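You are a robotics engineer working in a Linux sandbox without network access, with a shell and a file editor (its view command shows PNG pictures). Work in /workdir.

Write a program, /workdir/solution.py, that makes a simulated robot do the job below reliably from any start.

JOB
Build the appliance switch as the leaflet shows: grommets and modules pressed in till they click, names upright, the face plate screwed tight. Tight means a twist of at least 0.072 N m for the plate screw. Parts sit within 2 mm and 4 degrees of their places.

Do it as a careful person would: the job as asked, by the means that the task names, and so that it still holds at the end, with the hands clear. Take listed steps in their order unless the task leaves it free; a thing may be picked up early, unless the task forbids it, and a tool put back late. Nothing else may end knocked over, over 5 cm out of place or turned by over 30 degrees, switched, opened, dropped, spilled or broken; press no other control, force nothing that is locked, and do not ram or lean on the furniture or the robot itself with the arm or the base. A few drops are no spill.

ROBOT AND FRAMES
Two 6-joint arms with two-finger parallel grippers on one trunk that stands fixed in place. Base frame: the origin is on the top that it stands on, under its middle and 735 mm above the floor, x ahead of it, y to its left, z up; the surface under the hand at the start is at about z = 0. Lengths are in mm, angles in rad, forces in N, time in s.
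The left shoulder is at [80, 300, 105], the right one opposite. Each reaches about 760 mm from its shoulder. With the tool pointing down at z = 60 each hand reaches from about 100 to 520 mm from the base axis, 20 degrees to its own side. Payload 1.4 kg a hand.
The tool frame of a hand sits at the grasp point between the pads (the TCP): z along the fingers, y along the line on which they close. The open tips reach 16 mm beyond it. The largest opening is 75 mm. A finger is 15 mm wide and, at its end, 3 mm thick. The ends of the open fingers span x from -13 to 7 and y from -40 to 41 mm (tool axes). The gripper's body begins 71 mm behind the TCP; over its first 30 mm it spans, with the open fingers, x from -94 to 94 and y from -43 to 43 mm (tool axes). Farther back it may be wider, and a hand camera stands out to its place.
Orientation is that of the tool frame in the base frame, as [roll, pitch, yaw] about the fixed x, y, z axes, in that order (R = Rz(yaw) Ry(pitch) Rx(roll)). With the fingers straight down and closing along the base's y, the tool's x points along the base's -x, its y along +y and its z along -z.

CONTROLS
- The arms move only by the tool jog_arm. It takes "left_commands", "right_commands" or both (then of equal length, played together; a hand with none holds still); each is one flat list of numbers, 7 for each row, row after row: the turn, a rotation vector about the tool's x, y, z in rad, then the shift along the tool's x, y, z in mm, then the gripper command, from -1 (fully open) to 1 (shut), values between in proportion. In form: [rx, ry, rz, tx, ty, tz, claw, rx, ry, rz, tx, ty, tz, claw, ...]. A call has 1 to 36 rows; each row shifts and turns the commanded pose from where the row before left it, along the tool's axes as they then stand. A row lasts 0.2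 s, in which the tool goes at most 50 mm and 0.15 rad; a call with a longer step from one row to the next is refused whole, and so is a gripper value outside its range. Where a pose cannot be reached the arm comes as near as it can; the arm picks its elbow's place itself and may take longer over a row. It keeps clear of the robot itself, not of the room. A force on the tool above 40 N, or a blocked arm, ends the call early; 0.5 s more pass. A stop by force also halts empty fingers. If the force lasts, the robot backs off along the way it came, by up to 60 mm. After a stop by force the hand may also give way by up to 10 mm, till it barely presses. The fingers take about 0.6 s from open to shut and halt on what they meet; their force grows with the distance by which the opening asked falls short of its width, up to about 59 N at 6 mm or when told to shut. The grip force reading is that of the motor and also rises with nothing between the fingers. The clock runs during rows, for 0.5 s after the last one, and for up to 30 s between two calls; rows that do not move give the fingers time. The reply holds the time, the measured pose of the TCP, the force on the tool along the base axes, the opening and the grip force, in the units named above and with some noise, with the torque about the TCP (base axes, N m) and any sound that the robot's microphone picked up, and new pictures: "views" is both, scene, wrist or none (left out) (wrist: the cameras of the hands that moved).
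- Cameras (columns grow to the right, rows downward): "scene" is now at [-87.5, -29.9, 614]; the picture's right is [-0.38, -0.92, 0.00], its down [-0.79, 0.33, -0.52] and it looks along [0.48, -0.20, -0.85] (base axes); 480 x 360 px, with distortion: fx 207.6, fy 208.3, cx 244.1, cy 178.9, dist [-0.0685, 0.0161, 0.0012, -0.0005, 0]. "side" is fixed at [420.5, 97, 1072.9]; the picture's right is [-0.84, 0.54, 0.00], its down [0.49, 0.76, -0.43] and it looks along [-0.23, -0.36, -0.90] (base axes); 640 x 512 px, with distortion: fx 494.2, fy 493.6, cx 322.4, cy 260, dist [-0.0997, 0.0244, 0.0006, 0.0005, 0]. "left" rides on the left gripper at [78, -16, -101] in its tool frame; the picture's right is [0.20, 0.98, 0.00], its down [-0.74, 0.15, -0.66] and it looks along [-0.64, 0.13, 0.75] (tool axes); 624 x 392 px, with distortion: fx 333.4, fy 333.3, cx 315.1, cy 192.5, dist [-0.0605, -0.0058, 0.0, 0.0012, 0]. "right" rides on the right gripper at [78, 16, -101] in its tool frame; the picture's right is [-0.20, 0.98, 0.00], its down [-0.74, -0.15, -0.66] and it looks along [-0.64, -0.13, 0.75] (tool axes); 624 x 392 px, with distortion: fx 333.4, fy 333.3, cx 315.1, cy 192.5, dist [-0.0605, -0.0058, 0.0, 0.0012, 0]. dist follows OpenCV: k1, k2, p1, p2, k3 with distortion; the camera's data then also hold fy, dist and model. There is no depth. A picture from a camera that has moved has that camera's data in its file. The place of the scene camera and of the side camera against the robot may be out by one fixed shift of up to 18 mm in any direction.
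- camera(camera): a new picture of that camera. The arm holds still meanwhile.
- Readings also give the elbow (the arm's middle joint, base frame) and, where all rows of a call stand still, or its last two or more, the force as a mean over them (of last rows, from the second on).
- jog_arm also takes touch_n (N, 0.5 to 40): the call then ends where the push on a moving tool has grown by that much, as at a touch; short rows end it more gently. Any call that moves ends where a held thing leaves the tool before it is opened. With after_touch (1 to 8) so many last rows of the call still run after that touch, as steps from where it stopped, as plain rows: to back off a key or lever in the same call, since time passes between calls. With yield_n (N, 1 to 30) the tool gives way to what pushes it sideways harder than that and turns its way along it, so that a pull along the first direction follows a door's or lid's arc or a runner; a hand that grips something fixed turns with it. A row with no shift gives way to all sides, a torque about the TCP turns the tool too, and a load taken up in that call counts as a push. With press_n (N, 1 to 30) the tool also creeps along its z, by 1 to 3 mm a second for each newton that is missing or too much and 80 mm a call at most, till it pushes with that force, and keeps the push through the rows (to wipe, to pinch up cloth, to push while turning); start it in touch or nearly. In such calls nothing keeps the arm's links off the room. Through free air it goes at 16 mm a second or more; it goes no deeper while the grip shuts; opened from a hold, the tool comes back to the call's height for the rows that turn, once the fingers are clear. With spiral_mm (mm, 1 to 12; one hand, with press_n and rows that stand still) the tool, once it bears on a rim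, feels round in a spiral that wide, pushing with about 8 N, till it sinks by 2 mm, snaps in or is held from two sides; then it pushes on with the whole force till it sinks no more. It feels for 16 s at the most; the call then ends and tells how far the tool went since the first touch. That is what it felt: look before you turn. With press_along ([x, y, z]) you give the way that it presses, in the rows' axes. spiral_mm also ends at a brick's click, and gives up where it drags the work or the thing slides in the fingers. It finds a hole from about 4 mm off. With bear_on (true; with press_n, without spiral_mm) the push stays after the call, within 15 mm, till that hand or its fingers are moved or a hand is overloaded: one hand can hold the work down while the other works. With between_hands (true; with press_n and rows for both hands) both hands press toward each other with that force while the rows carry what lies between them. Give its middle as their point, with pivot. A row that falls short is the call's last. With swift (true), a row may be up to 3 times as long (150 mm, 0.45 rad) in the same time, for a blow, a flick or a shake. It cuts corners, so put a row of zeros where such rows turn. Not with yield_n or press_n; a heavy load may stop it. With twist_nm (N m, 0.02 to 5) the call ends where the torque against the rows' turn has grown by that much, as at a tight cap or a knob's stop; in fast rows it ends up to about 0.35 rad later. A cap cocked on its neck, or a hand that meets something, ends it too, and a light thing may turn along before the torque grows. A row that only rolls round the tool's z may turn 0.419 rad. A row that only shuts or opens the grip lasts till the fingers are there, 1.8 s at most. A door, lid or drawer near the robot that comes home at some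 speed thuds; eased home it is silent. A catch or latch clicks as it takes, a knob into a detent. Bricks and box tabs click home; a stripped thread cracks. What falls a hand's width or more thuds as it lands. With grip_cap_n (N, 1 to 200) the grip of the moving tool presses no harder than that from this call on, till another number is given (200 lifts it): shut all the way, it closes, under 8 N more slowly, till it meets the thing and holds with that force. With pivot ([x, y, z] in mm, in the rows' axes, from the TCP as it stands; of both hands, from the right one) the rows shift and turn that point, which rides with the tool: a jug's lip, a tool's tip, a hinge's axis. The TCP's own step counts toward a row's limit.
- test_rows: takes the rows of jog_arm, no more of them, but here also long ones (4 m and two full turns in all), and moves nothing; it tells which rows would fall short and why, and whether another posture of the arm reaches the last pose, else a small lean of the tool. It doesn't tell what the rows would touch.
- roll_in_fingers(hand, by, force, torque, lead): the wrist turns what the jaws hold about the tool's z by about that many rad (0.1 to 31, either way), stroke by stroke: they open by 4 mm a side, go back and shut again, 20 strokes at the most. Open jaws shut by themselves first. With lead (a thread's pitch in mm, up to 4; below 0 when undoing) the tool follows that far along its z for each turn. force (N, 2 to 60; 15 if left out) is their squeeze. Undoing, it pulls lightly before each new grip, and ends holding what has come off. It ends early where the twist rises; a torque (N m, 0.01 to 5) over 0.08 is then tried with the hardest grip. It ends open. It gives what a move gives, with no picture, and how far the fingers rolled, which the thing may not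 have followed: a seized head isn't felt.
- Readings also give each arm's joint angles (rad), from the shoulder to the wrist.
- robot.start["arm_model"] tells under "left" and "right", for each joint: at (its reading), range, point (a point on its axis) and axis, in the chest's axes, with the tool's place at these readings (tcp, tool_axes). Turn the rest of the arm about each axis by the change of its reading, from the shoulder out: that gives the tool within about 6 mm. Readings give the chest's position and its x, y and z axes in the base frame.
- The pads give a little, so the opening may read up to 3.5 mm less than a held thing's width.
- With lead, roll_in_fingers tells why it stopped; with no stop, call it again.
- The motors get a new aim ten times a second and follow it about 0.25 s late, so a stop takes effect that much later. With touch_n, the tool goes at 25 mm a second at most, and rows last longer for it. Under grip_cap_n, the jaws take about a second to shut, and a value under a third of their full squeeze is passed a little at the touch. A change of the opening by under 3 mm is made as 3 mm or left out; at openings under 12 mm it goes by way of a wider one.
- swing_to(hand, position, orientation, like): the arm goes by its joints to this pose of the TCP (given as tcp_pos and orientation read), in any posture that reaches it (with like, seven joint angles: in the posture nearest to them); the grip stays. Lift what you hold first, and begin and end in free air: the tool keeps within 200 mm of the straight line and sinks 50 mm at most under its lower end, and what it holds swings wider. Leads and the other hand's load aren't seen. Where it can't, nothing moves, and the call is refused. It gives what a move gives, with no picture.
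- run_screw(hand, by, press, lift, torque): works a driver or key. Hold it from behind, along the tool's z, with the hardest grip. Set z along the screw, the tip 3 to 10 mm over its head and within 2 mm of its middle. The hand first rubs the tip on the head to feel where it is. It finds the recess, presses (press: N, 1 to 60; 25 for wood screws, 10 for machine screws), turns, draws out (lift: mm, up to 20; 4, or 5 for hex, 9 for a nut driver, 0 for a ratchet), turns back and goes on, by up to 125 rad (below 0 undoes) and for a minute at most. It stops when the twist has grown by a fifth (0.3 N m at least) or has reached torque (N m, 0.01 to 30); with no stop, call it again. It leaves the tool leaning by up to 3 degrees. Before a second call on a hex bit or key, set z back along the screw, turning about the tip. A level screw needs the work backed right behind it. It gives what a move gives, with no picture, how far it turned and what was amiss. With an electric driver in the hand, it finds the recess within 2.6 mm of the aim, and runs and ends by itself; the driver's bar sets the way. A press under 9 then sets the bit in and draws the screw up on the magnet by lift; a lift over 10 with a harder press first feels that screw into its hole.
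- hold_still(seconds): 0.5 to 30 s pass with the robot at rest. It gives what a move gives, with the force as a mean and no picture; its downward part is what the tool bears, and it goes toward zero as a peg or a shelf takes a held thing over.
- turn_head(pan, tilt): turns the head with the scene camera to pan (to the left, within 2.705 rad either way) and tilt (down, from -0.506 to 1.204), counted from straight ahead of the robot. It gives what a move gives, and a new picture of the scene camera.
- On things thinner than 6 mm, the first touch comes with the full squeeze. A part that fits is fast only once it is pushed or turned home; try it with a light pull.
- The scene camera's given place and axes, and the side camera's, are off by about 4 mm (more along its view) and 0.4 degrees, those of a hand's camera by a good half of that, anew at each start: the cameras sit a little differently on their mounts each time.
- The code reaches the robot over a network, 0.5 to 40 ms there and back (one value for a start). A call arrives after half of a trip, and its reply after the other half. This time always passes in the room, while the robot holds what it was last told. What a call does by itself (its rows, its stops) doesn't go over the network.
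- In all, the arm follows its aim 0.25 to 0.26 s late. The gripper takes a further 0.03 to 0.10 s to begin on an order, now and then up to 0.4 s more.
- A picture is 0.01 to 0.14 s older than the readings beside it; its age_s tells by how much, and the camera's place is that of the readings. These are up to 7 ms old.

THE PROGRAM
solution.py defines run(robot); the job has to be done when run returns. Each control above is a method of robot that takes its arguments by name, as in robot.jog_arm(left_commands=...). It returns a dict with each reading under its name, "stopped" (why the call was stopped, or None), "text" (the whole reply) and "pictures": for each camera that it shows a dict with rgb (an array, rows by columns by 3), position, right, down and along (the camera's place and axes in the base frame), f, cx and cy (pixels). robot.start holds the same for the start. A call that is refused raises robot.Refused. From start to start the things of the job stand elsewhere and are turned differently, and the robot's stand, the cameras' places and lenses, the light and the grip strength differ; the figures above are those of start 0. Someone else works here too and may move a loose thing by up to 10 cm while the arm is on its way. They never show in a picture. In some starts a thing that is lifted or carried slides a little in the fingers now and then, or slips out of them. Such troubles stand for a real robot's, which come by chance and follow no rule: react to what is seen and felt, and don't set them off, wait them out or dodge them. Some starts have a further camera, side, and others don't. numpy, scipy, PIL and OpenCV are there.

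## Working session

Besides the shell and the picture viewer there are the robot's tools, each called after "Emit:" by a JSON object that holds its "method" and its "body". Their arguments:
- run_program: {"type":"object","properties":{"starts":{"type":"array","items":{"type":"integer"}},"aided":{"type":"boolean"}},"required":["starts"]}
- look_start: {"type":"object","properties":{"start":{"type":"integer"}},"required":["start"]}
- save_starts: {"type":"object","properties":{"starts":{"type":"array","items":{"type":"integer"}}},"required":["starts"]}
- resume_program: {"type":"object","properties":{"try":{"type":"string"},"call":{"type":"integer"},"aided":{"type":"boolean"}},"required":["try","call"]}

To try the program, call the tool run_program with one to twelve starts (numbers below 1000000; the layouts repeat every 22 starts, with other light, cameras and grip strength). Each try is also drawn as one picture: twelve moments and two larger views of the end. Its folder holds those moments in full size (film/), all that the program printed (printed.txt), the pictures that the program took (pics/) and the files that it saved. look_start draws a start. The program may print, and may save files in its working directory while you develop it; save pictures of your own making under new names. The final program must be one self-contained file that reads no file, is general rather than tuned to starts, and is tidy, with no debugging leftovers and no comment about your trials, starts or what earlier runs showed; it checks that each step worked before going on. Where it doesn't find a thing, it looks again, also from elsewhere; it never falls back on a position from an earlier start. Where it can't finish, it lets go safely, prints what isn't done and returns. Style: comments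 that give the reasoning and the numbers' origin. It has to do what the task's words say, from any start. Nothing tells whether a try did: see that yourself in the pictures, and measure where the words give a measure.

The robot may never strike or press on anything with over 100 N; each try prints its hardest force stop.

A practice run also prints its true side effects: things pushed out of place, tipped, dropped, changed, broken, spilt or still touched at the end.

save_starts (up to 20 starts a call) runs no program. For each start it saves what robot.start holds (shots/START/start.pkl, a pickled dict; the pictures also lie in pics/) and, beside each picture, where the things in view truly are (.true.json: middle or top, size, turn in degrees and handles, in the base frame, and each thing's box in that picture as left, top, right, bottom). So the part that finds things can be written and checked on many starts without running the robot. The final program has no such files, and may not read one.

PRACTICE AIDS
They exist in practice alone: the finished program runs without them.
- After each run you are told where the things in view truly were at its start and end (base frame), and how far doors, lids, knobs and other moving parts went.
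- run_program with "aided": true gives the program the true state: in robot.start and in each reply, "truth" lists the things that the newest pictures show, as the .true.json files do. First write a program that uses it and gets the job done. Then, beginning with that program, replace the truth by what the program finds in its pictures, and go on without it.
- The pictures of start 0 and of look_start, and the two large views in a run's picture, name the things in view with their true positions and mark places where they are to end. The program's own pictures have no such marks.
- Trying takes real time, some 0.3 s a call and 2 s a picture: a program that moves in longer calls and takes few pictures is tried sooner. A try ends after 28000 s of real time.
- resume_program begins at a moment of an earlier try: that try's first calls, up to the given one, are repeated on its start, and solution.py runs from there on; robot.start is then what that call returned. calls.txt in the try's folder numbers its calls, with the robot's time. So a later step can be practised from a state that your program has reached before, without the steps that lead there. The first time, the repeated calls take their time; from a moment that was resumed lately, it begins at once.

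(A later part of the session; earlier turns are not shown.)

Emit:
{"method": "run_program", "body": {"starts": [118,127,117,110,108,135,132,134,136,138,128,96], "aided": true}}

```text
start 118: the program ran to its end; ended at 2130 s after 1077 calls; force stops 1, the hardest at 44 N; side effects: none; picture: runs/053_start118/film.png
truly, at the start (base frame, mm): grid yoke middle [214.0, -59.0, 22.0], turned -98.0 degrees; grid yoke middle [291.0, -69.0, 22.0], turned -98.0 degrees; face plate middle [417.0, -86.0, 22.0], turned -98.0 degrees; cable grommet middle [408.0, -469.0, 8.0], turned -92.0 degrees; cable grommet middle [408.0, -520.0, 8.0], turned -114.0 degrees; oven switch module middle [342.0, -519.0, 17.0], turned -84.0 degrees; hob switch module middle [252.0, -569.0, 17.0], turned -63.0 degrees; hood switch module middle [353.0, -667.0, 17.0], turned -121.0 degrees; boiling tap switch module middle [159.0, -365.0, 17.0], turned -84.0 degrees; fridge switch module middle [143.0, -602.0, 17.0], turned -75.0 degrees; freezer switch module middle [399.0, -580.0, 17.0], turned -96.0 degrees; dishwasher switch module middle [179.0, -505.0, 17.0], turned -68.0 degrees; wine cooler switch module middle [297.0, -466.0, 17.0], turned -111.0 degrees; plate screw middle [475.0, -546.0, 21.0], turned -72.0 degrees; leg socket middle [356.0, 243.0, 28.0], turned -90.0 degrees; levelling foot middle [465.0, 243.0, 21.0], turned -90.0 degrees
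truly, at the end (base frame, mm): grid yoke middle [322.0, -296.0, 52.0], turned -90.0 degrees; grid yoke middle [386.0, -296.0, 52.0], turned -90.0 degrees; face plate middle [355.0, -295.0, 64.0], turned -90.0 degrees; cable grommet middle [366.0, -268.0, 23.0], turned -153.0 degrees; cable grommet middle [366.0, -324.0, 23.0], turned 7.0 degrees; oven switch module middle [386.0, -255.0, 56.0], turned -90.0 degrees; hob switch module middle [386.0, -282.0, 56.0], turned -91.0 degrees; hood switch module middle [386.0, -309.0, 56.0], turned -90.0 degrees; boiling tap switch module middle [386.0, -336.0, 56.0], turned -90.0 degrees; fridge switch module middle [322.0, -255.0, 56.0], turned -90.0 degrees; freezer switch module middle [322.0, -282.0, 55.0], turned -90.0 degrees; dishwasher switch module middle [323.0, -309.0, 56.0], turned -91.0 degrees; wine cooler switch module middle [322.0, -336.0, 56.0], turned -90.0 degrees; leg socket middle [356.0, 243.0, 28.0], turned -90.0 degrees; levelling foot middle [465.0, 243.0, 21.0], turned -90.0 degrees; socket block middle [310.0, 243.0, 9.0], turned -90.0 degrees
truly, parts that move: way bar (green end pushed in: it drives in; red: o slides from -5 (shut) to 5 (open) mm: 5 at the start, 5 to 5 on the way, 5 at the end; electric cross screwdriver shaft turns from 0 (shut) to 360 (open) degrees: -0 at the start, -0 to -0 on the way, -0 at the end
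tap module: the module is not where it was seen
left screw: stopped in row 2 (right hand): the force on the tool passed its limit at 44 N (the readings are from after the stop); the commanded pose is now the measured one
The switch is built.

start 127: the program ran to its end; ended at 2147 s after 1055 calls; force stops 0; side effects: none; picture: runs/053_start127/film.png
truly, at the start (base frame, mm): grid yoke middle [152.0, -59.0, 22.0], turned -100.0 degrees; grid yoke middle [229.0, -72.0, 22.0], turned -100.0 degrees; face plate middle [354.0, -93.0, 22.0], turned -100.0 degrees; cable grommet middle [290.0, -454.0, 8.0], turned -89.0 degrees; cable grommet middle [366.0, -451.0, 8.0], turned -103.0 degrees; oven switch module middle [297.0, -510.0, 17.0], turned -106.0 degrees; hob switch module middle [190.0, -555.0, 17.0], turned -92.0 degrees; hood switch module middle [402.0, -612.0, 17.0], turned -88.0 degrees; boiling tap switch module middle [183.0, -369.0, 17.0], turned -100.0 degrees; fridge switch module middle [160.0, -615.0, 17.0], turned -125.0 degrees; freezer switch module middle [412.0, -562.0, 17.0], turned -55.0 degrees; dishwasher switch module middle [184.0, -479.0, 17.0], turned -88.0 degrees; wine cooler switch module middle [201.0, -420.0, 17.0], turned -89.0 degrees; plate screw middle [500.0, -505.0, 21.0], turned -109.0 degrees; leg socket middle [356.0, 243.0, 28.0], turned -90.0 degrees; levelling foot middle [465.0, 243.0, 21.0], turned -90.0 degrees
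truly, at the end (base frame, mm): grid yoke middle [321.0, -296.0, 52.0], turned -92.0 degrees; grid yoke middle [385.0, -297.0, 52.0], turned -92.0 degrees; face plate middle [352.0, -297.0, 64.0], turned -91.0 degrees; cable grommet middle [364.0, -325.0, 23.0], turned 30.0 degrees; cable grommet middle [365.0, -269.0, 23.0], turned -164.0 degrees; oven switch module middle [386.0, -257.0, 56.0], turned -91.0 degrees; hob switch module middle [385.0, -284.0, 55.0], turned -92.0 degrees; hood switch module middle [384.0, -311.0, 55.0], turned -92.0 degrees; boiling tap switch module middle [384.0, -338.0, 56.0], turned -91.0 degrees; fridge switch module middle [322.0, -255.0, 56.0], turned -91.0 degrees; freezer switch module middle [321.0, -282.0, 56.0], turned -92.0 degrees; dishwasher switch module middle [320.0, -309.0, 56.0], turned -92.0 degrees; wine cooler switch module middle [320.0, -336.0, 56.0], turned -91.0 degrees; leg socket middle [356.0, 243.0, 28.0], turned -90.0 degrees; levelling foot middle [465.0, 243.0, 21.0], turned -90.0 degrees; socket block middle [310.0, 243.0, 9.0], turned -90.0 degrees
truly, parts that move: way bar (green end pushed in: it drives in; red: o slides from -5 (shut) to 5 (open) mm: 5 at the start, 5 to 5 on the way, 5 at the end; electric cross screwdriver shaft turns from 0 (shut) to 360 (open) degrees: -0 at the start, -0 to -0 on the way, -0 at the end
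hood module: a pose on the way is out of reach
hood module: a pose on the way is out of reach
hood module: a pose on the way is out of reach
hood module: a pose on the way is out of reach
hood module: a pose on the way is out of reach
hood module: a pose on the way is out of reach
hood module: a pose on the way is out of reach
hood module: a pose on the way is out of reach
hood module: a pose on the way is out of reach
The switch is built.

start 117: the program ran to its end; ended at 2205 s after 1066 calls; force stops 0; side effects: none; picture: runs/053_start117/film.png
truly, at the start (base frame, mm): grid yoke middle [178.0, -97.0, 22.0], turned -87.0 degrees; grid yoke middle [255.0, -92.0, 22.0], turned -87.0 degrees; face plate middle [382.0, -85.0, 22.0], turned -87.0 degrees; cable grommet middle [398.0, -461.0, 8.0], turned -95.0 degrees; cable grommet middle [390.0, -513.0, 8.0], turned -90.0 degrees; oven switch module middle [341.0, -517.0, 17.0], turned -95.0 degrees; hob switch module middle [213.0, -575.0, 17.0], turned -91.0 degrees; hood switch module middle [378.0, -608.0, 17.0], turned -68.0 degrees; boiling tap switch module middle [186.0, -368.0, 17.0], turned -83.0 degrees; fridge switch module middle [272.0, -643.0, 17.0], turned -129.0 degrees; freezer switch module middle [312.0, -590.0, 17.0], turned -95.0 degrees; dishwasher switch module middle [185.0, -501.0, 17.0], turned -100.0 degrees; wine cooler switch module middle [293.0, -457.0, 17.0], turned -73.0 degrees; leg socket middle [356.0, 243.0, 28.0], turned -90.0 degrees; levelling foot middle [465.0, 243.0, 21.0], turned -90.0 degrees; socket block middle [310.0, 243.0, 9.0], turned -90.0 degrees
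truly, at the end (base frame, mm): grid yoke middle [322.0, -294.0, 52.0], turned -90.0 degrees; grid yoke middle [385.0, -294.0, 52.0], turned -90.0 degrees; face plate middle [354.0, -294.0, 64.0], turned -90.0 degrees; cable grommet middle [366.0, -266.0, 23.0], turned -155.0 degrees; cable grommet middle [366.0, -322.0, 23.0], turned -29.0 degrees; oven switch module middle [385.0, -253.0, 55.0], turned -90.0 degrees; hob switch module middle [385.0, -280.0, 55.0], turned -90.0 degrees; hood switch module middle [385.0, -307.0, 55.0], turned -90.0 degrees; boiling tap switch module middle [385.0, -334.0, 55.0], turned -90.0 degrees; fridge switch module middle [322.0, -254.0, 56.0], turned -90.0 degrees; freezer switch module middle [322.0, -281.0, 56.0], turned -90.0 degrees; dishwasher switch module middle [322.0, -308.0, 55.0], turned -91.0 degrees; wine cooler switch module middle [322.0, -335.0, 55.0], turned -90.0 degrees; leg socket middle [356.0, 243.0, 28.0], turned -90.0 degrees; levelling foot middle [465.0, 243.0, 21.0], turned -90.0 degrees; socket block middle [310.0, 243.0, 9.0], turned -90.0 degrees
truly, parts that move: way bar (green end pushed in: it drives in; red: o slides from -5 (shut) to 5 (open) mm: 5 at the start, 5 to 5 on the way, 5 at the end; electric cross screwdriver shaft turns from 0 (shut) to 360 (open) degrees: -0 at the start, -0 to -0 on the way, -0 at the end
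oven module: from close by, the module has another colour
oven module: the module is not where it was seen
fridge module: the module is not where it was seen
face plate: stopped in row 15 (right hand): the held thing left the tool; the commanded pose is now the measured one
The switch is built.

start 110: the program ran to its end; ended at 2164 s after 1076 calls; force stops 0; side effects: none; picture: runs/053_start110/film.png
truly, at the start (base frame, mm): grid yoke middle [147.0, -56.0, 22.0], turned -100.0 degrees; grid yoke middle [224.0, -70.0, 22.0], turned -100.0 degrees; face plate middle [349.0, -92.0, 22.0], turned -100.0 degrees; cable grommet middle [335.0, -464.0, 8.0], turned -77.0 degrees; cable grommet middle [274.0, -518.0, 8.0], turned -63.0 degrees; oven switch module middle [326.0, -525.0, 17.0], turned -88.0 degrees; hob switch module middle [182.0, -574.0, 17.0], turned -104.0 degrees; hood switch module middle [322.0, -610.0, 17.0], turned -99.0 degrees; boiling tap switch module middle [181.0, -350.0, 17.0], turned -89.0 degrees; fridge switch module middle [234.0, -668.0, 17.0], turned -106.0 degrees; freezer switch module middle [253.0, -584.0, 17.0], turned -104.0 degrees; dishwasher switch module middle [178.0, -419.0, 17.0], turned -100.0 degrees; wine cooler switch module middle [255.0, -462.0, 17.0], turned -103.0 degrees; leg socket middle [356.0, 243.0, 28.0], turned -90.0 degrees; levelling foot middle [465.0, 243.0, 21.0], turned -90.0 degrees; socket block middle [310.0, 243.0, 9.0], turned -90.0 degrees
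truly, at the end (base frame, mm): grid yoke middle [322.0, -294.0, 52.0], turned -90.0 degrees; grid yoke middle [385.0, -294.0, 52.0], turned -90.0 degrees; face plate middle [353.0, -294.0, 64.0], turned -90.0 degrees; cable grommet middle [365.0, -266.0, 23.0], turned -136.0 degrees; cable grommet middle [365.0, -322.0, 23.0], turned 57.0 degrees; oven switch module middle [386.0, -253.0, 56.0], turned -91.0 degrees; hob switch module middle [385.0, -280.0, 56.0], turned -90.0 degrees; hood switch module middle [385.0, -307.0, 56.0], turned -90.0 degrees; boiling tap switch module middle [385.0, -334.0, 55.0], turned -90.0 degrees; fridge switch module middle [322.0, -253.0, 56.0], turned -91.0 degrees; freezer switch module middle [322.0, -280.0, 56.0], turned -91.0 degrees; dishwasher switch module middle [322.0, -307.0, 56.0], turned -91.0 degrees; wine cooler switch module middle [322.0, -334.0, 55.0], turned -91.0 degrees; leg socket middle [356.0, 243.0, 28.0], turned -90.0 degrees; levelling foot middle [465.0, 243.0, 21.0], turned -90.0 degrees; socket block middle [310.0, 243.0, 9.0], turned -90.0 degrees
truly, parts that move: way bar (green end pushed in: it drives in; red: o slides from -5 (shut) to 5 (open) mm: 5 at the start, 5 to 5 on the way, 5 at the end; electric cross screwdriver shaft turns from 0 (shut) to 360 (open) degrees: -0 at the start, -0 to -0 on the way, -0 at the end
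left screw: it keeps standing on the rim
The switch is built.

start 108: the program ran to its end; ended at 1806 s after 917 calls; force stops 0; side effects: none; picture: runs/053_start108/film.png
truly, at the start (base frame, mm): grid yoke middle [175.0, -88.0, 22.0], turned -90.0 degrees; grid yoke middle [253.0, -89.0, 22.0], turned -90.0 degrees; face plate middle [380.0, -90.0, 22.0], turned -90.0 degrees; cable grommet middle [429.0, -449.0, 8.0], turned -112.0 degrees; cable grommet middle [425.0, -506.0, 8.0], turned -115.0 degrees; oven switch module middle [187.0, -419.0, 17.0], turned -90.0 degrees; hob switch module middle [182.0, -543.0, 17.0], turned -102.0 degrees; hood switch module middle [302.0, -652.0, 17.0], turned -104.0 degrees; boiling tap switch module middle [233.0, -470.0, 17.0], turned -90.0 degrees; fridge switch module middle [143.0, -593.0, 17.0], turned -107.0 degrees; freezer switch module middle [308.0, -516.0, 17.0], turned -104.0 degrees; dishwasher switch module middle [117.0, -418.0, 17.0], turned -105.0 degrees; wine cooler switch module middle [305.0, -440.0, 17.0], turned -94.0 degrees; leg socket middle [356.0, 243.0, 28.0], turned -90.0 degrees; levelling foot middle [465.0, 243.0, 21.0], turned -90.0 degrees; socket block middle [310.0, 243.0, 9.0], turned -90.0 degrees
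truly, at the end (base frame, mm): grid yoke middle [321.0, -292.0, 52.0], turned -90.0 degrees; grid yoke middle [385.0, -292.0, 52.0], turned -90.0 degrees; face plate middle [353.0, -293.0, 64.0], turned -90.0 degrees; cable grommet middle [365.0, -264.0, 23.0], turned -172.0 degrees; cable grommet middle [365.0, -320.0, 23.0], turned -25.0 degrees; oven switch module middle [385.0, -252.0, 56.0], turned -89.0 degrees; hob switch module middle [385.0, -279.0, 55.0], turned -90.0 degrees; hood switch module middle [385.0, -306.0, 56.0], turned -90.0 degrees; boiling tap switch module middle [384.0, -333.0, 56.0], turned -90.0 degrees; fridge switch module middle [321.0, -252.0, 56.0], turned -90.0 degrees; freezer switch module middle [321.0, -279.0, 56.0], turned -90.0 degrees; dishwasher switch module middle [321.0, -306.0, 56.0], turned -90.0 degrees; wine cooler switch module middle [321.0, -333.0, 56.0], turned -90.0 degrees; leg socket middle [356.0, 243.0, 28.0], turned -90.0 degrees; levelling foot middle [465.0, 243.0, 21.0], turned -90.0 degrees; socket block middle [310.0, 243.0, 9.0], turned -90.0 degrees
truly, parts that move: way bar (green end pushed in: it drives in; red: o slides from -5 (shut) to 5 (open) mm: 5 at the start, 5 to 5 on the way, 5 at the end; electric cross screwdriver shaft turns from 0 (shut) to 360 (open) degrees: -0 at the start, -0 to -0 on the way, -0 at the end
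right grommet: the grommet is not where it was seen
The switch is built.

start 135: the program ran to its end; ended at 1920 s after 961 calls; force stops 0; side effects: none; picture: runs/053_start135/film.png
truly, at the start (base frame, mm): grid yoke middle [191.0, -59.0, 22.0], turned -93.0 degrees; grid yoke middle [269.0, -62.0, 22.0], turned -93.0 degrees; face plate middle [396.0, -68.0, 22.0], turned -93.0 degrees; cable grommet middle [372.0, -468.0, 8.0], turned -104.0 degrees; cable grommet middle [320.0, -558.0, 8.0], turned -120.0 degrees; oven switch module middle [313.0, -498.0, 17.0], turned -99.0 degrees; hob switch module middle [175.0, -574.0, 17.0], turned -96.0 degrees; hood switch module middle [390.0, -597.0, 17.0], turned -104.0 degrees; boiling tap switch module middle [196.0, -400.0, 17.0], turned -58.0 degrees; fridge switch module middle [254.0, -661.0, 17.0], turned -87.0 degrees; freezer switch module middle [204.0, -453.0, 17.0], turned -106.0 degrees; dishwasher switch module middle [172.0, -513.0, 17.0], turned -125.0 degrees; wine cooler switch module middle [318.0, -447.0, 17.0], turned -78.0 degrees; plate screw middle [445.0, -516.0, 21.0], turned -98.0 degrees; leg socket middle [356.0, 243.0, 28.0], turned -90.0 degrees; levelling foot middle [465.0, 243.0, 21.0], turned -90.0 degrees
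truly, at the end (base frame, mm): grid yoke middle [322.0, -294.0, 52.0], turned -90.0 degrees; grid yoke middle [387.0, -294.0, 52.0], turned -90.0 degrees; face plate middle [354.0, -294.0, 64.0], turned -90.0 degrees; cable grommet middle [366.0, -266.0, 23.0], turned -164.0 degrees; cable grommet middle [366.0, -322.0, 23.0], turned 30.0 degrees; oven switch module middle [387.0, -254.0, 56.0], turned -90.0 degrees; hob switch module middle [387.0, -281.0, 56.0], turned -91.0 degrees; hood switch module middle [387.0, -308.0, 56.0], turned -90.0 degrees; boiling tap switch module middle [387.0, -335.0, 56.0], turned -90.0 degrees; fridge switch module middle [322.0, -254.0, 56.0], turned -91.0 degrees; freezer switch module middle [323.0, -281.0, 56.0], turned -90.0 degrees; dishwasher switch module middle [323.0, -308.0, 56.0], turned -91.0 degrees; wine cooler switch module middle [322.0, -335.0, 56.0], turned -91.0 degrees; leg socket middle [356.0, 243.0, 28.0], turned -90.0 degrees; levelling foot middle [465.0, 243.0, 21.0], turned -90.0 degrees; socket block middle [310.0, 243.0, 9.0], turned -90.0 degrees
truly, parts that move: way bar (green end pushed in: it drives in; red: o slides from -5 (shut) to 5 (open) mm: 5 at the start, 5 to 5 on the way, 5 at the end
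wine module: from close by, the module has another colour
wine module: the module is not where it was seen
face plate: stopped in row 7 (right hand): the held thing left the tool; the commanded pose is now the measured one
The switch is built.

start 132: the program ran to its end; ended at 2085 s after 1033 calls; force stops 0; side effects: none; picture: runs/053_start132/film.png
truly, at the start (base frame, mm): grid yoke middle [147.0, -56.0, 22.0], turned -100.0 degrees; grid yoke middle [224.0, -70.0, 22.0], turned -100.0 degrees; face plate middle [349.0, -92.0, 22.0], turned -100.0 degrees; cable grommet middle [335.0, -464.0, 8.0], turned -77.0 degrees; cable grommet middle [274.0, -518.0, 8.0], turned -63.0 degrees; oven switch module middle [326.0, -525.0, 17.0], turned -88.0 degrees; hob switch module middle [182.0, -574.0, 17.0], turned -104.0 degrees; hood switch module middle [322.0, -610.0, 17.0], turned -99.0 degrees; boiling tap switch module middle [181.0, -350.0, 17.0], turned -89.0 degrees; fridge switch module middle [234.0, -668.0, 17.0], turned -106.0 degrees; freezer switch module middle [253.0, -584.0, 17.0], turned -104.0 degrees; dishwasher switch module middle [178.0, -419.0, 17.0], turned -100.0 degrees; wine cooler switch module middle [255.0, -462.0, 17.0], turned -103.0 degrees; leg socket middle [356.0, 243.0, 28.0], turned -90.0 degrees; levelling foot middle [465.0, 243.0, 21.0], turned -90.0 degrees; socket block middle [310.0, 243.0, 9.0], turned -90.0 degrees
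truly, at the end (base frame, mm): grid yoke middle [321.0, -294.0, 52.0], turned -90.0 degrees; grid yoke middle [385.0, -294.0, 52.0], turned -90.0 degrees; face plate middle [353.0, -294.0, 64.0], turned -90.0 degrees; cable grommet middle [365.0, -266.0, 23.0], turned -136.0 degrees; cable grommet middle [365.0, -322.0, 23.0], turned 57.0 degrees; oven switch module middle [385.0, -253.0, 56.0], turned -91.0 degrees; hob switch module middle [385.0, -280.0, 56.0], turned -90.0 degrees; hood switch module middle [385.0, -307.0, 56.0], turned -90.0 degrees; boiling tap switch module middle [385.0, -334.0, 55.0], turned -90.0 degrees; fridge switch module middle [321.0, -253.0, 56.0], turned -91.0 degrees; freezer switch module middle [321.0, -280.0, 55.0], turned -90.0 degrees; dishwasher switch module middle [321.0, -307.0, 56.0], turned -91.0 degrees; wine cooler switch module middle [321.0, -334.0, 55.0], turned -90.0 degrees; leg socket middle [356.0, 243.0, 28.0], turned -90.0 degrees; levelling foot middle [465.0, 243.0, 21.0], turned -90.0 degrees; socket block middle [310.0, 243.0, 9.0], turned -90.0 degrees
truly, parts that move: way bar (green end pushed in: it drives in; red: o slides from -5 (shut) to 5 (open) mm: 5 at the start, 5 to 5 on the way, 5 at the end; electric cross screwdriver shaft turns from 0 (shut) to 360 (open) degrees: -0 at the start, -0 to -0 on the way, -0 at the end
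The switch is built.

start 134: the program ran to its end; ended at 1830 s after 924 calls; force stops 1, the hardest at 50 N; side effects: none; picture: runs/053_start134/film.png
truly, at the start (base frame, mm): grid yoke middle [231.0, -61.0, 22.0], turned -95.0 degrees; grid yoke middle [309.0, -68.0, 22.0], turned -95.0 degrees; face plate middle [435.0, -80.0, 22.0], turned -95.0 degrees; cable grommet middle [355.0, -454.0, 8.0], turned -118.0 degrees; cable grommet middle [367.0, -529.0, 8.0], turned -89.0 degrees; oven switch module middle [299.0, -499.0, 17.0], turned -99.0 degrees; hob switch module middle [178.0, -482.0, 17.0], turned -104.0 degrees; hood switch module middle [368.0, -639.0, 17.0], turned -69.0 degrees; boiling tap switch module middle [192.0, -431.0, 17.0], turned -118.0 degrees; fridge switch module middle [193.0, -596.0, 17.0], turned -104.0 degrees; freezer switch module middle [259.0, -594.0, 17.0], turned -90.0 degrees; dishwasher switch module middle [237.0, -515.0, 17.0], turned -95.0 degrees; wine cooler switch module middle [297.0, -453.0, 17.0], turned -85.0 degrees; leg socket middle [356.0, 243.0, 28.0], turned -90.0 degrees; levelling foot middle [465.0, 243.0, 21.0], turned -90.0 degrees; socket block middle [310.0, 243.0, 9.0], turned -90.0 degrees
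truly, at the end (base frame, mm): grid yoke middle [322.0, -293.0, 52.0], turned -90.0 degrees; grid yoke middle [386.0, -294.0, 52.0], turned -90.0 degrees; face plate middle [354.0, -294.0, 64.0], turned -90.0 degrees; cable grommet middle [366.0, -266.0, 23.0], turned -178.0 degrees; cable grommet middle [366.0, -322.0, 23.0], turned 91.0 degrees; oven switch module middle [387.0, -253.0, 56.0], turned -90.0 degrees; hob switch module middle [387.0, -280.0, 56.0], turned -91.0 degrees; hood switch module middle [387.0, -307.0, 56.0], turned -91.0 degrees; boiling tap switch module middle [386.0, -334.0, 55.0], turned -90.0 degrees; fridge switch module middle [323.0, -253.0, 56.0], turned -91.0 degrees; freezer switch module middle [323.0, -280.0, 56.0], turned -91.0 degrees; dishwasher switch module middle [322.0, -307.0, 56.0], turned -91.0 degrees; wine cooler switch module middle [322.0, -334.0, 56.0], turned -91.0 degrees; leg socket middle [356.0, 243.0, 28.0], turned -90.0 degrees; levelling foot middle [465.0, 243.0, 21.0], turned -90.0 degrees; socket block middle [310.0, 243.0, 9.0], turned -90.0 degrees
truly, parts that move: way bar (green end pushed in: it drives in; red: o slides from -5 (shut) to 5 (open) mm: 5 at the start, 5 to 5 on the way, 5 at the end; electric cross screwdriver shaft turns from 0 (shut) to 360 (open) degrees: -0 at the start, -0 to -0 on the way, -0 at the end
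left screw: stopped in row 26 (right hand): the force on the tool passed its limit at 50 N (the readings are from after the stop); the commanded pose is now the measured one
The switch is built.

start 136: the program ran to its end; ended at 2591 s after 1298 calls; force stops 0; side effects: none; picture: runs/053_start136/film.png
truly, at the start (base frame, mm): grid yoke middle [157.0, -119.0, 22.0], turned -82.0 degrees; grid yoke middle [234.0, -109.0, 22.0], turned -82.0 degrees; face plate middle [360.0, -91.0, 22.0], turned -82.0 degrees; cable grommet middle [390.0, -454.0, 8.0], turned -69.0 degrees; cable grommet middle [379.0, -519.0, 8.0], turned -90.0 degrees; oven switch module middle [329.0, -518.0, 17.0], turned -103.0 degrees; hob switch module middle [154.0, -497.0, 17.0], turned -74.0 degrees; hood switch module middle [398.0, -641.0, 17.0], turned -88.0 degrees; boiling tap switch module middle [189.0, -418.0, 17.0], turned -124.0 degrees; fridge switch module middle [242.0, -577.0, 17.0], turned -85.0 degrees; freezer switch module middle [358.0, -586.0, 17.0], turned -66.0 degrees; dishwasher switch module middle [250.0, -451.0, 17.0], turned -87.0 degrees; wine cooler switch module middle [322.0, -449.0, 17.0], turned -100.0 degrees; leg socket middle [356.0, 243.0, 28.0], turned -90.0 degrees; levelling foot middle [465.0, 243.0, 21.0], turned -90.0 degrees; socket block middle [310.0, 243.0, 9.0], turned -90.0 degrees
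truly, at the end (base frame, mm): grid yoke middle [323.0, -294.0, 52.0], turned -91.0 degrees; grid yoke middle [386.0, -294.0, 52.0], turned -90.0 degrees; face plate middle [354.0, -294.0, 64.0], turned -90.0 degrees; cable grommet middle [367.0, -266.0, 23.0], turned -130.0 degrees; cable grommet middle [366.0, -322.0, 23.0], turned 30.0 degrees; oven switch module middle [386.0, -254.0, 56.0], turned -91.0 degrees; hob switch module middle [386.0, -281.0, 55.0], turned -91.0 degrees; hood switch module middle [386.0, -308.0, 55.0], turned -91.0 degrees; boiling tap switch module middle [387.0, -335.0, 55.0], turned -91.0 degrees; fridge switch module middle [323.0, -253.0, 56.0], turned -91.0 degrees; freezer switch module middle [323.0, -280.0, 55.0], turned -91.0 degrees; dishwasher switch module middle [322.0, -307.0, 55.0], turned -91.0 degrees; wine cooler switch module middle [322.0, -334.0, 55.0], turned -91.0 degrees; leg socket middle [356.0, 243.0, 28.0], turned -90.0 degrees; levelling foot middle [465.0, 243.0, 21.0], turned -90.0 degrees; socket block middle [310.0, 243.0, 9.0], turned -90.0 degrees
truly, parts that move: way bar (green end pushed in: it drives in; red: o slides from -5 (shut) to 5 (open) mm: 5 at the start, 5 to 5 on the way, 5 at the end; electric cross screwdriver shaft turns from 0 (shut) to 360 (open) degrees: -0 at the start, -0 to -0 on the way, -0 at the end
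right screw: it keeps standing on the rim
right screw: it keeps standing on the rim
right screw: it keeps standing on the rim
The switch is built.

start 138: the program ran to its end; ended at 2018 s after 1042 calls; force stops 0; side effects: none; picture: runs/053_start138/film.png
truly, at the start (base frame, mm): grid yoke middle [171.0, -64.0, 22.0], turned -93.0 degrees; grid yoke middle [249.0, -69.0, 22.0], turned -93.0 degrees; face plate middle [375.0, -76.0, 22.0], turned -93.0 degrees; cable grommet middle [402.0, -461.0, 8.0], turned -79.0 degrees; cable grommet middle [384.0, -511.0, 8.0], turned -84.0 degrees; oven switch module middle [386.0, -557.0, 17.0], turned -97.0 degrees; hob switch module middle [121.0, -514.0, 17.0], turned -119.0 degrees; hood switch module middle [211.0, -569.0, 17.0], turned -60.0 degrees; boiling tap switch module middle [163.0, -352.0, 17.0], turned -59.0 degrees; fridge switch module middle [153.0, -590.0, 17.0], turned -91.0 degrees; freezer switch module middle [319.0, -599.0, 17.0], turned -96.0 degrees; dishwasher switch module middle [304.0, -505.0, 17.0], turned -109.0 degrees; wine cooler switch module middle [327.0, -456.0, 17.0], turned -103.0 degrees; leg socket middle [356.0, 243.0, 28.0], turned -90.0 degrees; levelling foot middle [465.0, 243.0, 21.0], turned -90.0 degrees; socket block middle [310.0, 243.0, 9.0], turned -90.0 degrees
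truly, at the end (base frame, mm): grid yoke middle [308.0, -294.0, 52.0], turned -91.0 degrees; grid yoke middle [372.0, -295.0, 52.0], turned -91.0 degrees; face plate middle [339.0, -295.0, 64.0], turned -91.0 degrees; cable grommet middle [352.0, -267.0, 23.0], turned -140.0 degrees; cable grommet middle [351.0, -323.0, 23.0], turned 6.0 degrees; oven switch module middle [373.0, -255.0, 55.0], turned -91.0 degrees; hob switch module middle [372.0, -282.0, 56.0], turned -91.0 degrees; hood switch module middle [371.0, -309.0, 56.0], turned -91.0 degrees; boiling tap switch module middle [371.0, -336.0, 56.0], turned -92.0 degrees; fridge switch module middle [308.0, -254.0, 56.0], turned -91.0 degrees; freezer switch module middle [308.0, -281.0, 56.0], turned -91.0 degrees; dishwasher switch module middle [308.0, -308.0, 56.0], turned -91.0 degrees; wine cooler switch module middle [307.0, -335.0, 56.0], turned -92.0 degrees; leg socket middle [356.0, 243.0, 28.0], turned -90.0 degrees; levelling foot middle [465.0, 243.0, 21.0], turned -90.0 degrees; socket block middle [310.0, 243.0, 9.0], turned -90.0 degrees
truly, parts that move: way bar (green end pushed in: it drives in; red: o slides from -5 (shut) to 5 (open) mm: 5 at the start, 5 to 5 on the way, 5 at the end; electric cross screwdriver shaft turns from 0 (shut) to 360 (open) degrees: -0 at the start, -0 to -0 on the way, -0 at the end
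bottom yoke: stopped in row 4 (right hand): the held thing left the tool; the commanded pose is now the measured one
left screw: the fingers shut to 0.0 mm, which is no screw's head
left screw: the box was not where it had been
The switch is built.

start 128: the program ran to its end; ended at 1899 s after 1051 calls; force stops 0; side effects: none; picture: runs/053_start128/film.png
truly, at the start (base frame, mm): grid yoke middle [191.0, -99.0, 22.0], turned -91.0 degrees; grid yoke middle [269.0, -100.0, 22.0], turned -91.0 degrees; face plate middle [396.0, -102.0, 22.0], turned -91.0 degrees; cable grommet middle [385.0, -457.0, 8.0], turned -93.0 degrees; cable grommet middle [399.0, -515.0, 8.0], turned -61.0 degrees; oven switch module middle [334.0, -508.0, 17.0], turned -105.0 degrees; hob switch module middle [178.0, -585.0, 17.0], turned -53.0 degrees; hood switch module middle [411.0, -567.0, 17.0], turned -98.0 degrees; boiling tap switch module middle [160.0, -353.0, 17.0], turned -103.0 degrees; fridge switch module middle [253.0, -623.0, 17.0], turned -80.0 degrees; freezer switch module middle [400.0, -612.0, 17.0], turned -97.0 degrees; dishwasher switch module middle [196.0, -409.0, 17.0], turned -119.0 degrees; wine cooler switch module middle [290.0, -456.0, 17.0], turned -69.0 degrees; plate screw middle [458.0, -495.0, 21.0], turned -96.0 degrees; leg socket middle [356.0, 243.0, 28.0], turned -90.0 degrees; levelling foot middle [465.0, 243.0, 21.0], turned -90.0 degrees
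truly, at the end (base frame, mm): grid yoke middle [322.0, -294.0, 52.0], turned -90.0 degrees; grid yoke middle [385.0, -295.0, 52.0], turned -90.0 degrees; face plate middle [353.0, -295.0, 64.0], turned -91.0 degrees; cable grommet middle [366.0, -266.0, 23.0], turned -152.0 degrees; cable grommet middle [366.0, -322.0, 23.0], turned 59.0 degrees; oven switch module middle [386.0, -254.0, 56.0], turned -91.0 degrees; hob switch module middle [386.0, -281.0, 55.0], turned -91.0 degrees; hood switch module middle [386.0, -308.0, 55.0], turned -91.0 degrees; boiling tap switch module middle [385.0, -335.0, 55.0], turned -90.0 degrees; fridge switch module middle [322.0, -254.0, 56.0], turned -91.0 degrees; freezer switch module middle [322.0, -281.0, 56.0], turned -91.0 degrees; dishwasher switch module middle [322.0, -308.0, 56.0], turned -91.0 degrees; wine cooler switch module middle [322.0, -335.0, 55.0], turned -91.0 degrees; leg socket middle [356.0, 243.0, 28.0], turned -90.0 degrees; levelling foot middle [465.0, 243.0, 21.0], turned -90.0 degrees; socket block middle [310.0, 243.0, 9.0], turned -90.0 degrees
truly, parts that move: way bar (green end pushed in: it drives in; red: o slides from -5 (shut) to 5 (open) mm: 5 at the start, 5 to 5 on the way, 5 at the end; electric cross screwdriver shaft turns from 0 (shut) to 360 (open) degrees: -0 at the start, -0 to -0 on the way, -0 at the end
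bottom yoke: the yoke is not where it was seen
bottom yoke: stopped in row 5 (right hand): the held thing left the tool; the commanded pose is now the measured one
The switch is built.

start 96: the program ran to its end; ended at 2286 s after 1103 calls; force stops 0; side effects: none; picture: runs/053_start96/film.png
truly, at the start (base frame, mm): grid yoke middle [214.0, -59.0, 22.0], turned -98.0 degrees; grid yoke middle [291.0, -69.0, 22.0], turned -98.0 degrees; face plate middle [417.0, -86.0, 22.0], turned -98.0 degrees; cable grommet middle [408.0, -469.0, 8.0], turned -92.0 degrees; cable grommet middle [408.0, -520.0, 8.0], turned -114.0 degrees; oven switch module middle [342.0, -519.0, 17.0], turned -84.0 degrees; hob switch module middle [252.0, -569.0, 17.0], turned -63.0 degrees; hood switch module middle [353.0, -667.0, 17.0], turned -121.0 degrees; boiling tap switch module middle [159.0, -365.0, 17.0], turned -84.0 degrees; fridge switch module middle [143.0, -602.0, 17.0], turned -75.0 degrees; freezer switch module middle [399.0, -580.0, 17.0], turned -96.0 degrees; dishwasher switch module middle [179.0, -505.0, 17.0], turned -68.0 degrees; wine cooler switch module middle [297.0, -466.0, 17.0], turned -111.0 degrees; plate screw middle [475.0, -546.0, 21.0], turned -72.0 degrees; leg socket middle [356.0, 243.0, 28.0], turned -90.0 degrees; levelling foot middle [465.0, 243.0, 21.0], turned -90.0 degrees
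truly, at the end (base frame, mm): grid yoke middle [322.0, -294.0, 52.0], turned -90.0 degrees; grid yoke middle [386.0, -294.0, 52.0], turned -90.0 degrees; face plate middle [354.0, -294.0, 64.0], turned -90.0 degrees; cable grommet middle [366.0, -266.0, 23.0], turned -153.0 degrees; cable grommet middle [366.0, -322.0, 23.0], turned 8.0 degrees; oven switch module middle [385.0, -254.0, 56.0], turned -90.0 degrees; hob switch module middle [386.0, -281.0, 56.0], turned -90.0 degrees; hood switch module middle [386.0, -308.0, 56.0], turned -90.0 degrees; boiling tap switch module middle [386.0, -335.0, 56.0], turned -90.0 degrees; fridge switch module middle [322.0, -254.0, 56.0], turned -91.0 degrees; freezer switch module middle [322.0, -281.0, 56.0], turned -90.0 degrees; dishwasher switch module middle [322.0, -308.0, 56.0], turned -90.0 degrees; wine cooler switch module middle [322.0, -335.0, 55.0], turned -90.0 degrees; leg socket middle [356.0, 243.0, 28.0], turned -90.0 degrees; levelling foot middle [465.0, 243.0, 21.0], turned -90.0 degrees; socket block middle [310.0, 243.0, 9.0], turned -90.0 degrees
truly, parts that move: way bar (green end pushed in: it drives in; red: o slides from -5 (shut) to 5 (open) mm: 5 at the start, 5 to 5 on the way, 5 at the end
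right screw: it keeps standing on the rim
The switch is built.
```

```bash
cd /workdir; cat t97.py; cat t99.py; cat t100.py; cat t45.py
```

```text
import pickle,glob,sys,re,numpy as np,os
np.set_printoptions(suppress=True,precision=1,linewidth=220)
for d in sorted(sum((glob.glob(g) for g in sys.argv[1:]),[])):
    if not os.path.exists(d+'/log.pkl'): continue
    P=pickle.load(open(d+'/log.pkl','rb')); L=P['log']; M={m[0]:m for m in P['moves']}
    m=re.search(r'\[(\d+) v-?\d+ \d+s\] == (start|tighten) ',open(d+'/notes.txt').read())
    if not m: continue
    last=None; ev=[]; strokes=0; tot=0
    for i in range(int(m[1]),len(L)):
        n,k,r=L[i]
        strokes+='twist_nm' in k
        t=r.get('truth') or []; t=t['things'] if isinstance(t,dict) else t
        p=[x for x in t if x['name']=='face plate']
        if not p or 'right_tcp_pos' not in r: continue
        c=np.r_[p[0]['centre'],p[0]['yaw']]
        if last is not None:
            dd=c-last
            if abs(dd[:3]).max()>2.1 or 'force' in str(r['stopped']):
                ev.append(f"   {i+1} {n[:4]} rows {M[i+1][6] if i+1 in M else ''} {'stroke' if 'twist_nm' in k else ''} o{r['right_opening']} d{dd} z{r['right_tcp_pos'][2]} {str(r['stopped'] or '')[:80]}")
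        last=c
    print(d[5:],'strokes',strokes, 'truth' if last is not None else 'no truth'); [print(e) for e in ev]
from t13 import *
import re,glob,os
rows=[]
for d in sorted(glob.glob('runs/03[7-9]_*')+glob.glob('runs/04[0-6]_*')):
    if not os.path.exists(d+'/log.pkl'): continue
    P=pickle.load(open(d+'/log.pkl','rb')); L=P['log']; V=P['views']
    title=None; last=None; bz=0
    for l in open(d+'/notes.txt'):
        if '==' in l: title=l.split('==')[1].split('call')[0].strip()
        if title not in('left screw','right screw','setting the left screw','setting the right screw'): continue
        m=re.match(r'\[(\d+) v(\d+) \d+s\]\s+(?:!! )?(\w+) (.*)',l)
        if not m: continue
        if m[3]=='see_box' and '!!' not in l: bz=float(m[4].split('] [')[1].split()[2])
        if m[3]=='see_entry':
            nums=np.array(re.findall(r'-?\d+\.?\d*',m[4]),float)
            if nums[2]<-9.4: last=(int(m[1]),int(m[2]),bz,nums[2])
        if m[3] in('insert','send') and last and 'on the rim' not in l:
            n,v,b,dep=last; last=None; T=V[v]['tool']
            corner=min(apply(T,[(x,y,TIPS) for x in(6.3,-7) for y in(-7,7)])[:,2])-68-b
            z=[L[i][2].get('right_tcp_pos') for i in range(n-2,min(n+4,len(L)))]; z=[p for p in z if p]
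            dz=np.round(np.diff([p[2] for p in z]),1); dxy=np.round(np.linalg.norm(np.diff([p[:2] for p in z],axis=0),axis=1),1)
            rows.append((corner,d[5:],title[-11:],n,dep,np.degrees(np.arccos(-T[2,2])),dz[:3],dxy[:2]))
for r in sorted(rows,key=lambda r:r[0]): print('%.1f %s %s %d depth %.1f lean %.0f'%r[:6],r[6],r[7],'JOLT' if max(r[6][:2])>2 or max(r[7])>3 else '')
from t13 import *
import re,glob,os
for d in sorted(glob.glob(sys.argv[1])):
    P=pickle.load(open(d+'/log.pkl','rb')); L=P['log']; M={m[0]:m for m in P['moves']}
    S=pickle.load(open(d+'/states.pkl','rb'))
    if 'start left screw' not in S: continue
    off=pickle.loads(S['start left screw'])['arm']['offsets']; ch=Chain(P['start'],'right')
    N=open(d+'/notes.txt').read()
    marks=[(int(m[2]),m[1]) for m in re.finditer(r'== ((?:start|tighten) \w+) screw call (\d+)',N)]
    bz={int(m[1]):float(m[2]) for m in re.finditer(r'\[(\d+) v\d+ \d+s\]\s+see_box \[[^\]]*\] \[\s*\S+\s+\S+\s+(\S+)',N)}
    def tip(q):
        T=ch.forward(q+off)[0]; return apply(T,(0,0,TIPS))[2]-68
    print(d[5:])
    for (a,t),(b,_) in zip(marks,marks[1:]+[(len(L),'')]):
        z0=[v for k,v in bz.items() if a<k<=b][:1]; out=[]
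        for i in range(a,b):
            if 'twist_nm' in L[i][1] and i+1 in M and i in M:
                g=M[i]; s=M[i+1]; o=M.get(i+2)
                lows=[tip(M[j][4]) for j in range(i-5,i) if j in M and M[j][6]<6 and M[j][6]>1]
                out.append('%.1f/%.1f>%.1f>%.1f%s'%(min(lows+[9]),tip(g[4]),tip(s[4]),tip(o[4]) if o else 9,'*' if L[i][2]['stopped'] else ''))
        print('  ',t[:1]+t.split()[1][0],z0,' '.join(out))
import pickle,glob,sys,numpy as np
for d in sorted(glob.glob(sys.argv[1])):
    L=pickle.load(open(d+'/log.pkl','rb'))['log']; last={}
    out=[]
    for i,(n,k,r) in enumerate(L):
        t=r.get('truth') or []
        t=t['things'] if isinstance(t,dict) else t
        for x in t:
            if 'screw' in x['name'] and 'driver' not in x['name'] and 'block' not in x['name']:
                c=np.round(x['centre']).astype(int)
                if abs(c[0]-355)<120 and abs(c[1]+295)<120 and c[2]<75: 
                    s='L' if c[1]>-295 else 'R'
                    if s not in last or abs(last[s]-c).max()>0: out.append(f'{i}{s}{c.tolist()}')
                    last[s]=c
    print(d[5:],' '.join(out[-7:]))
```

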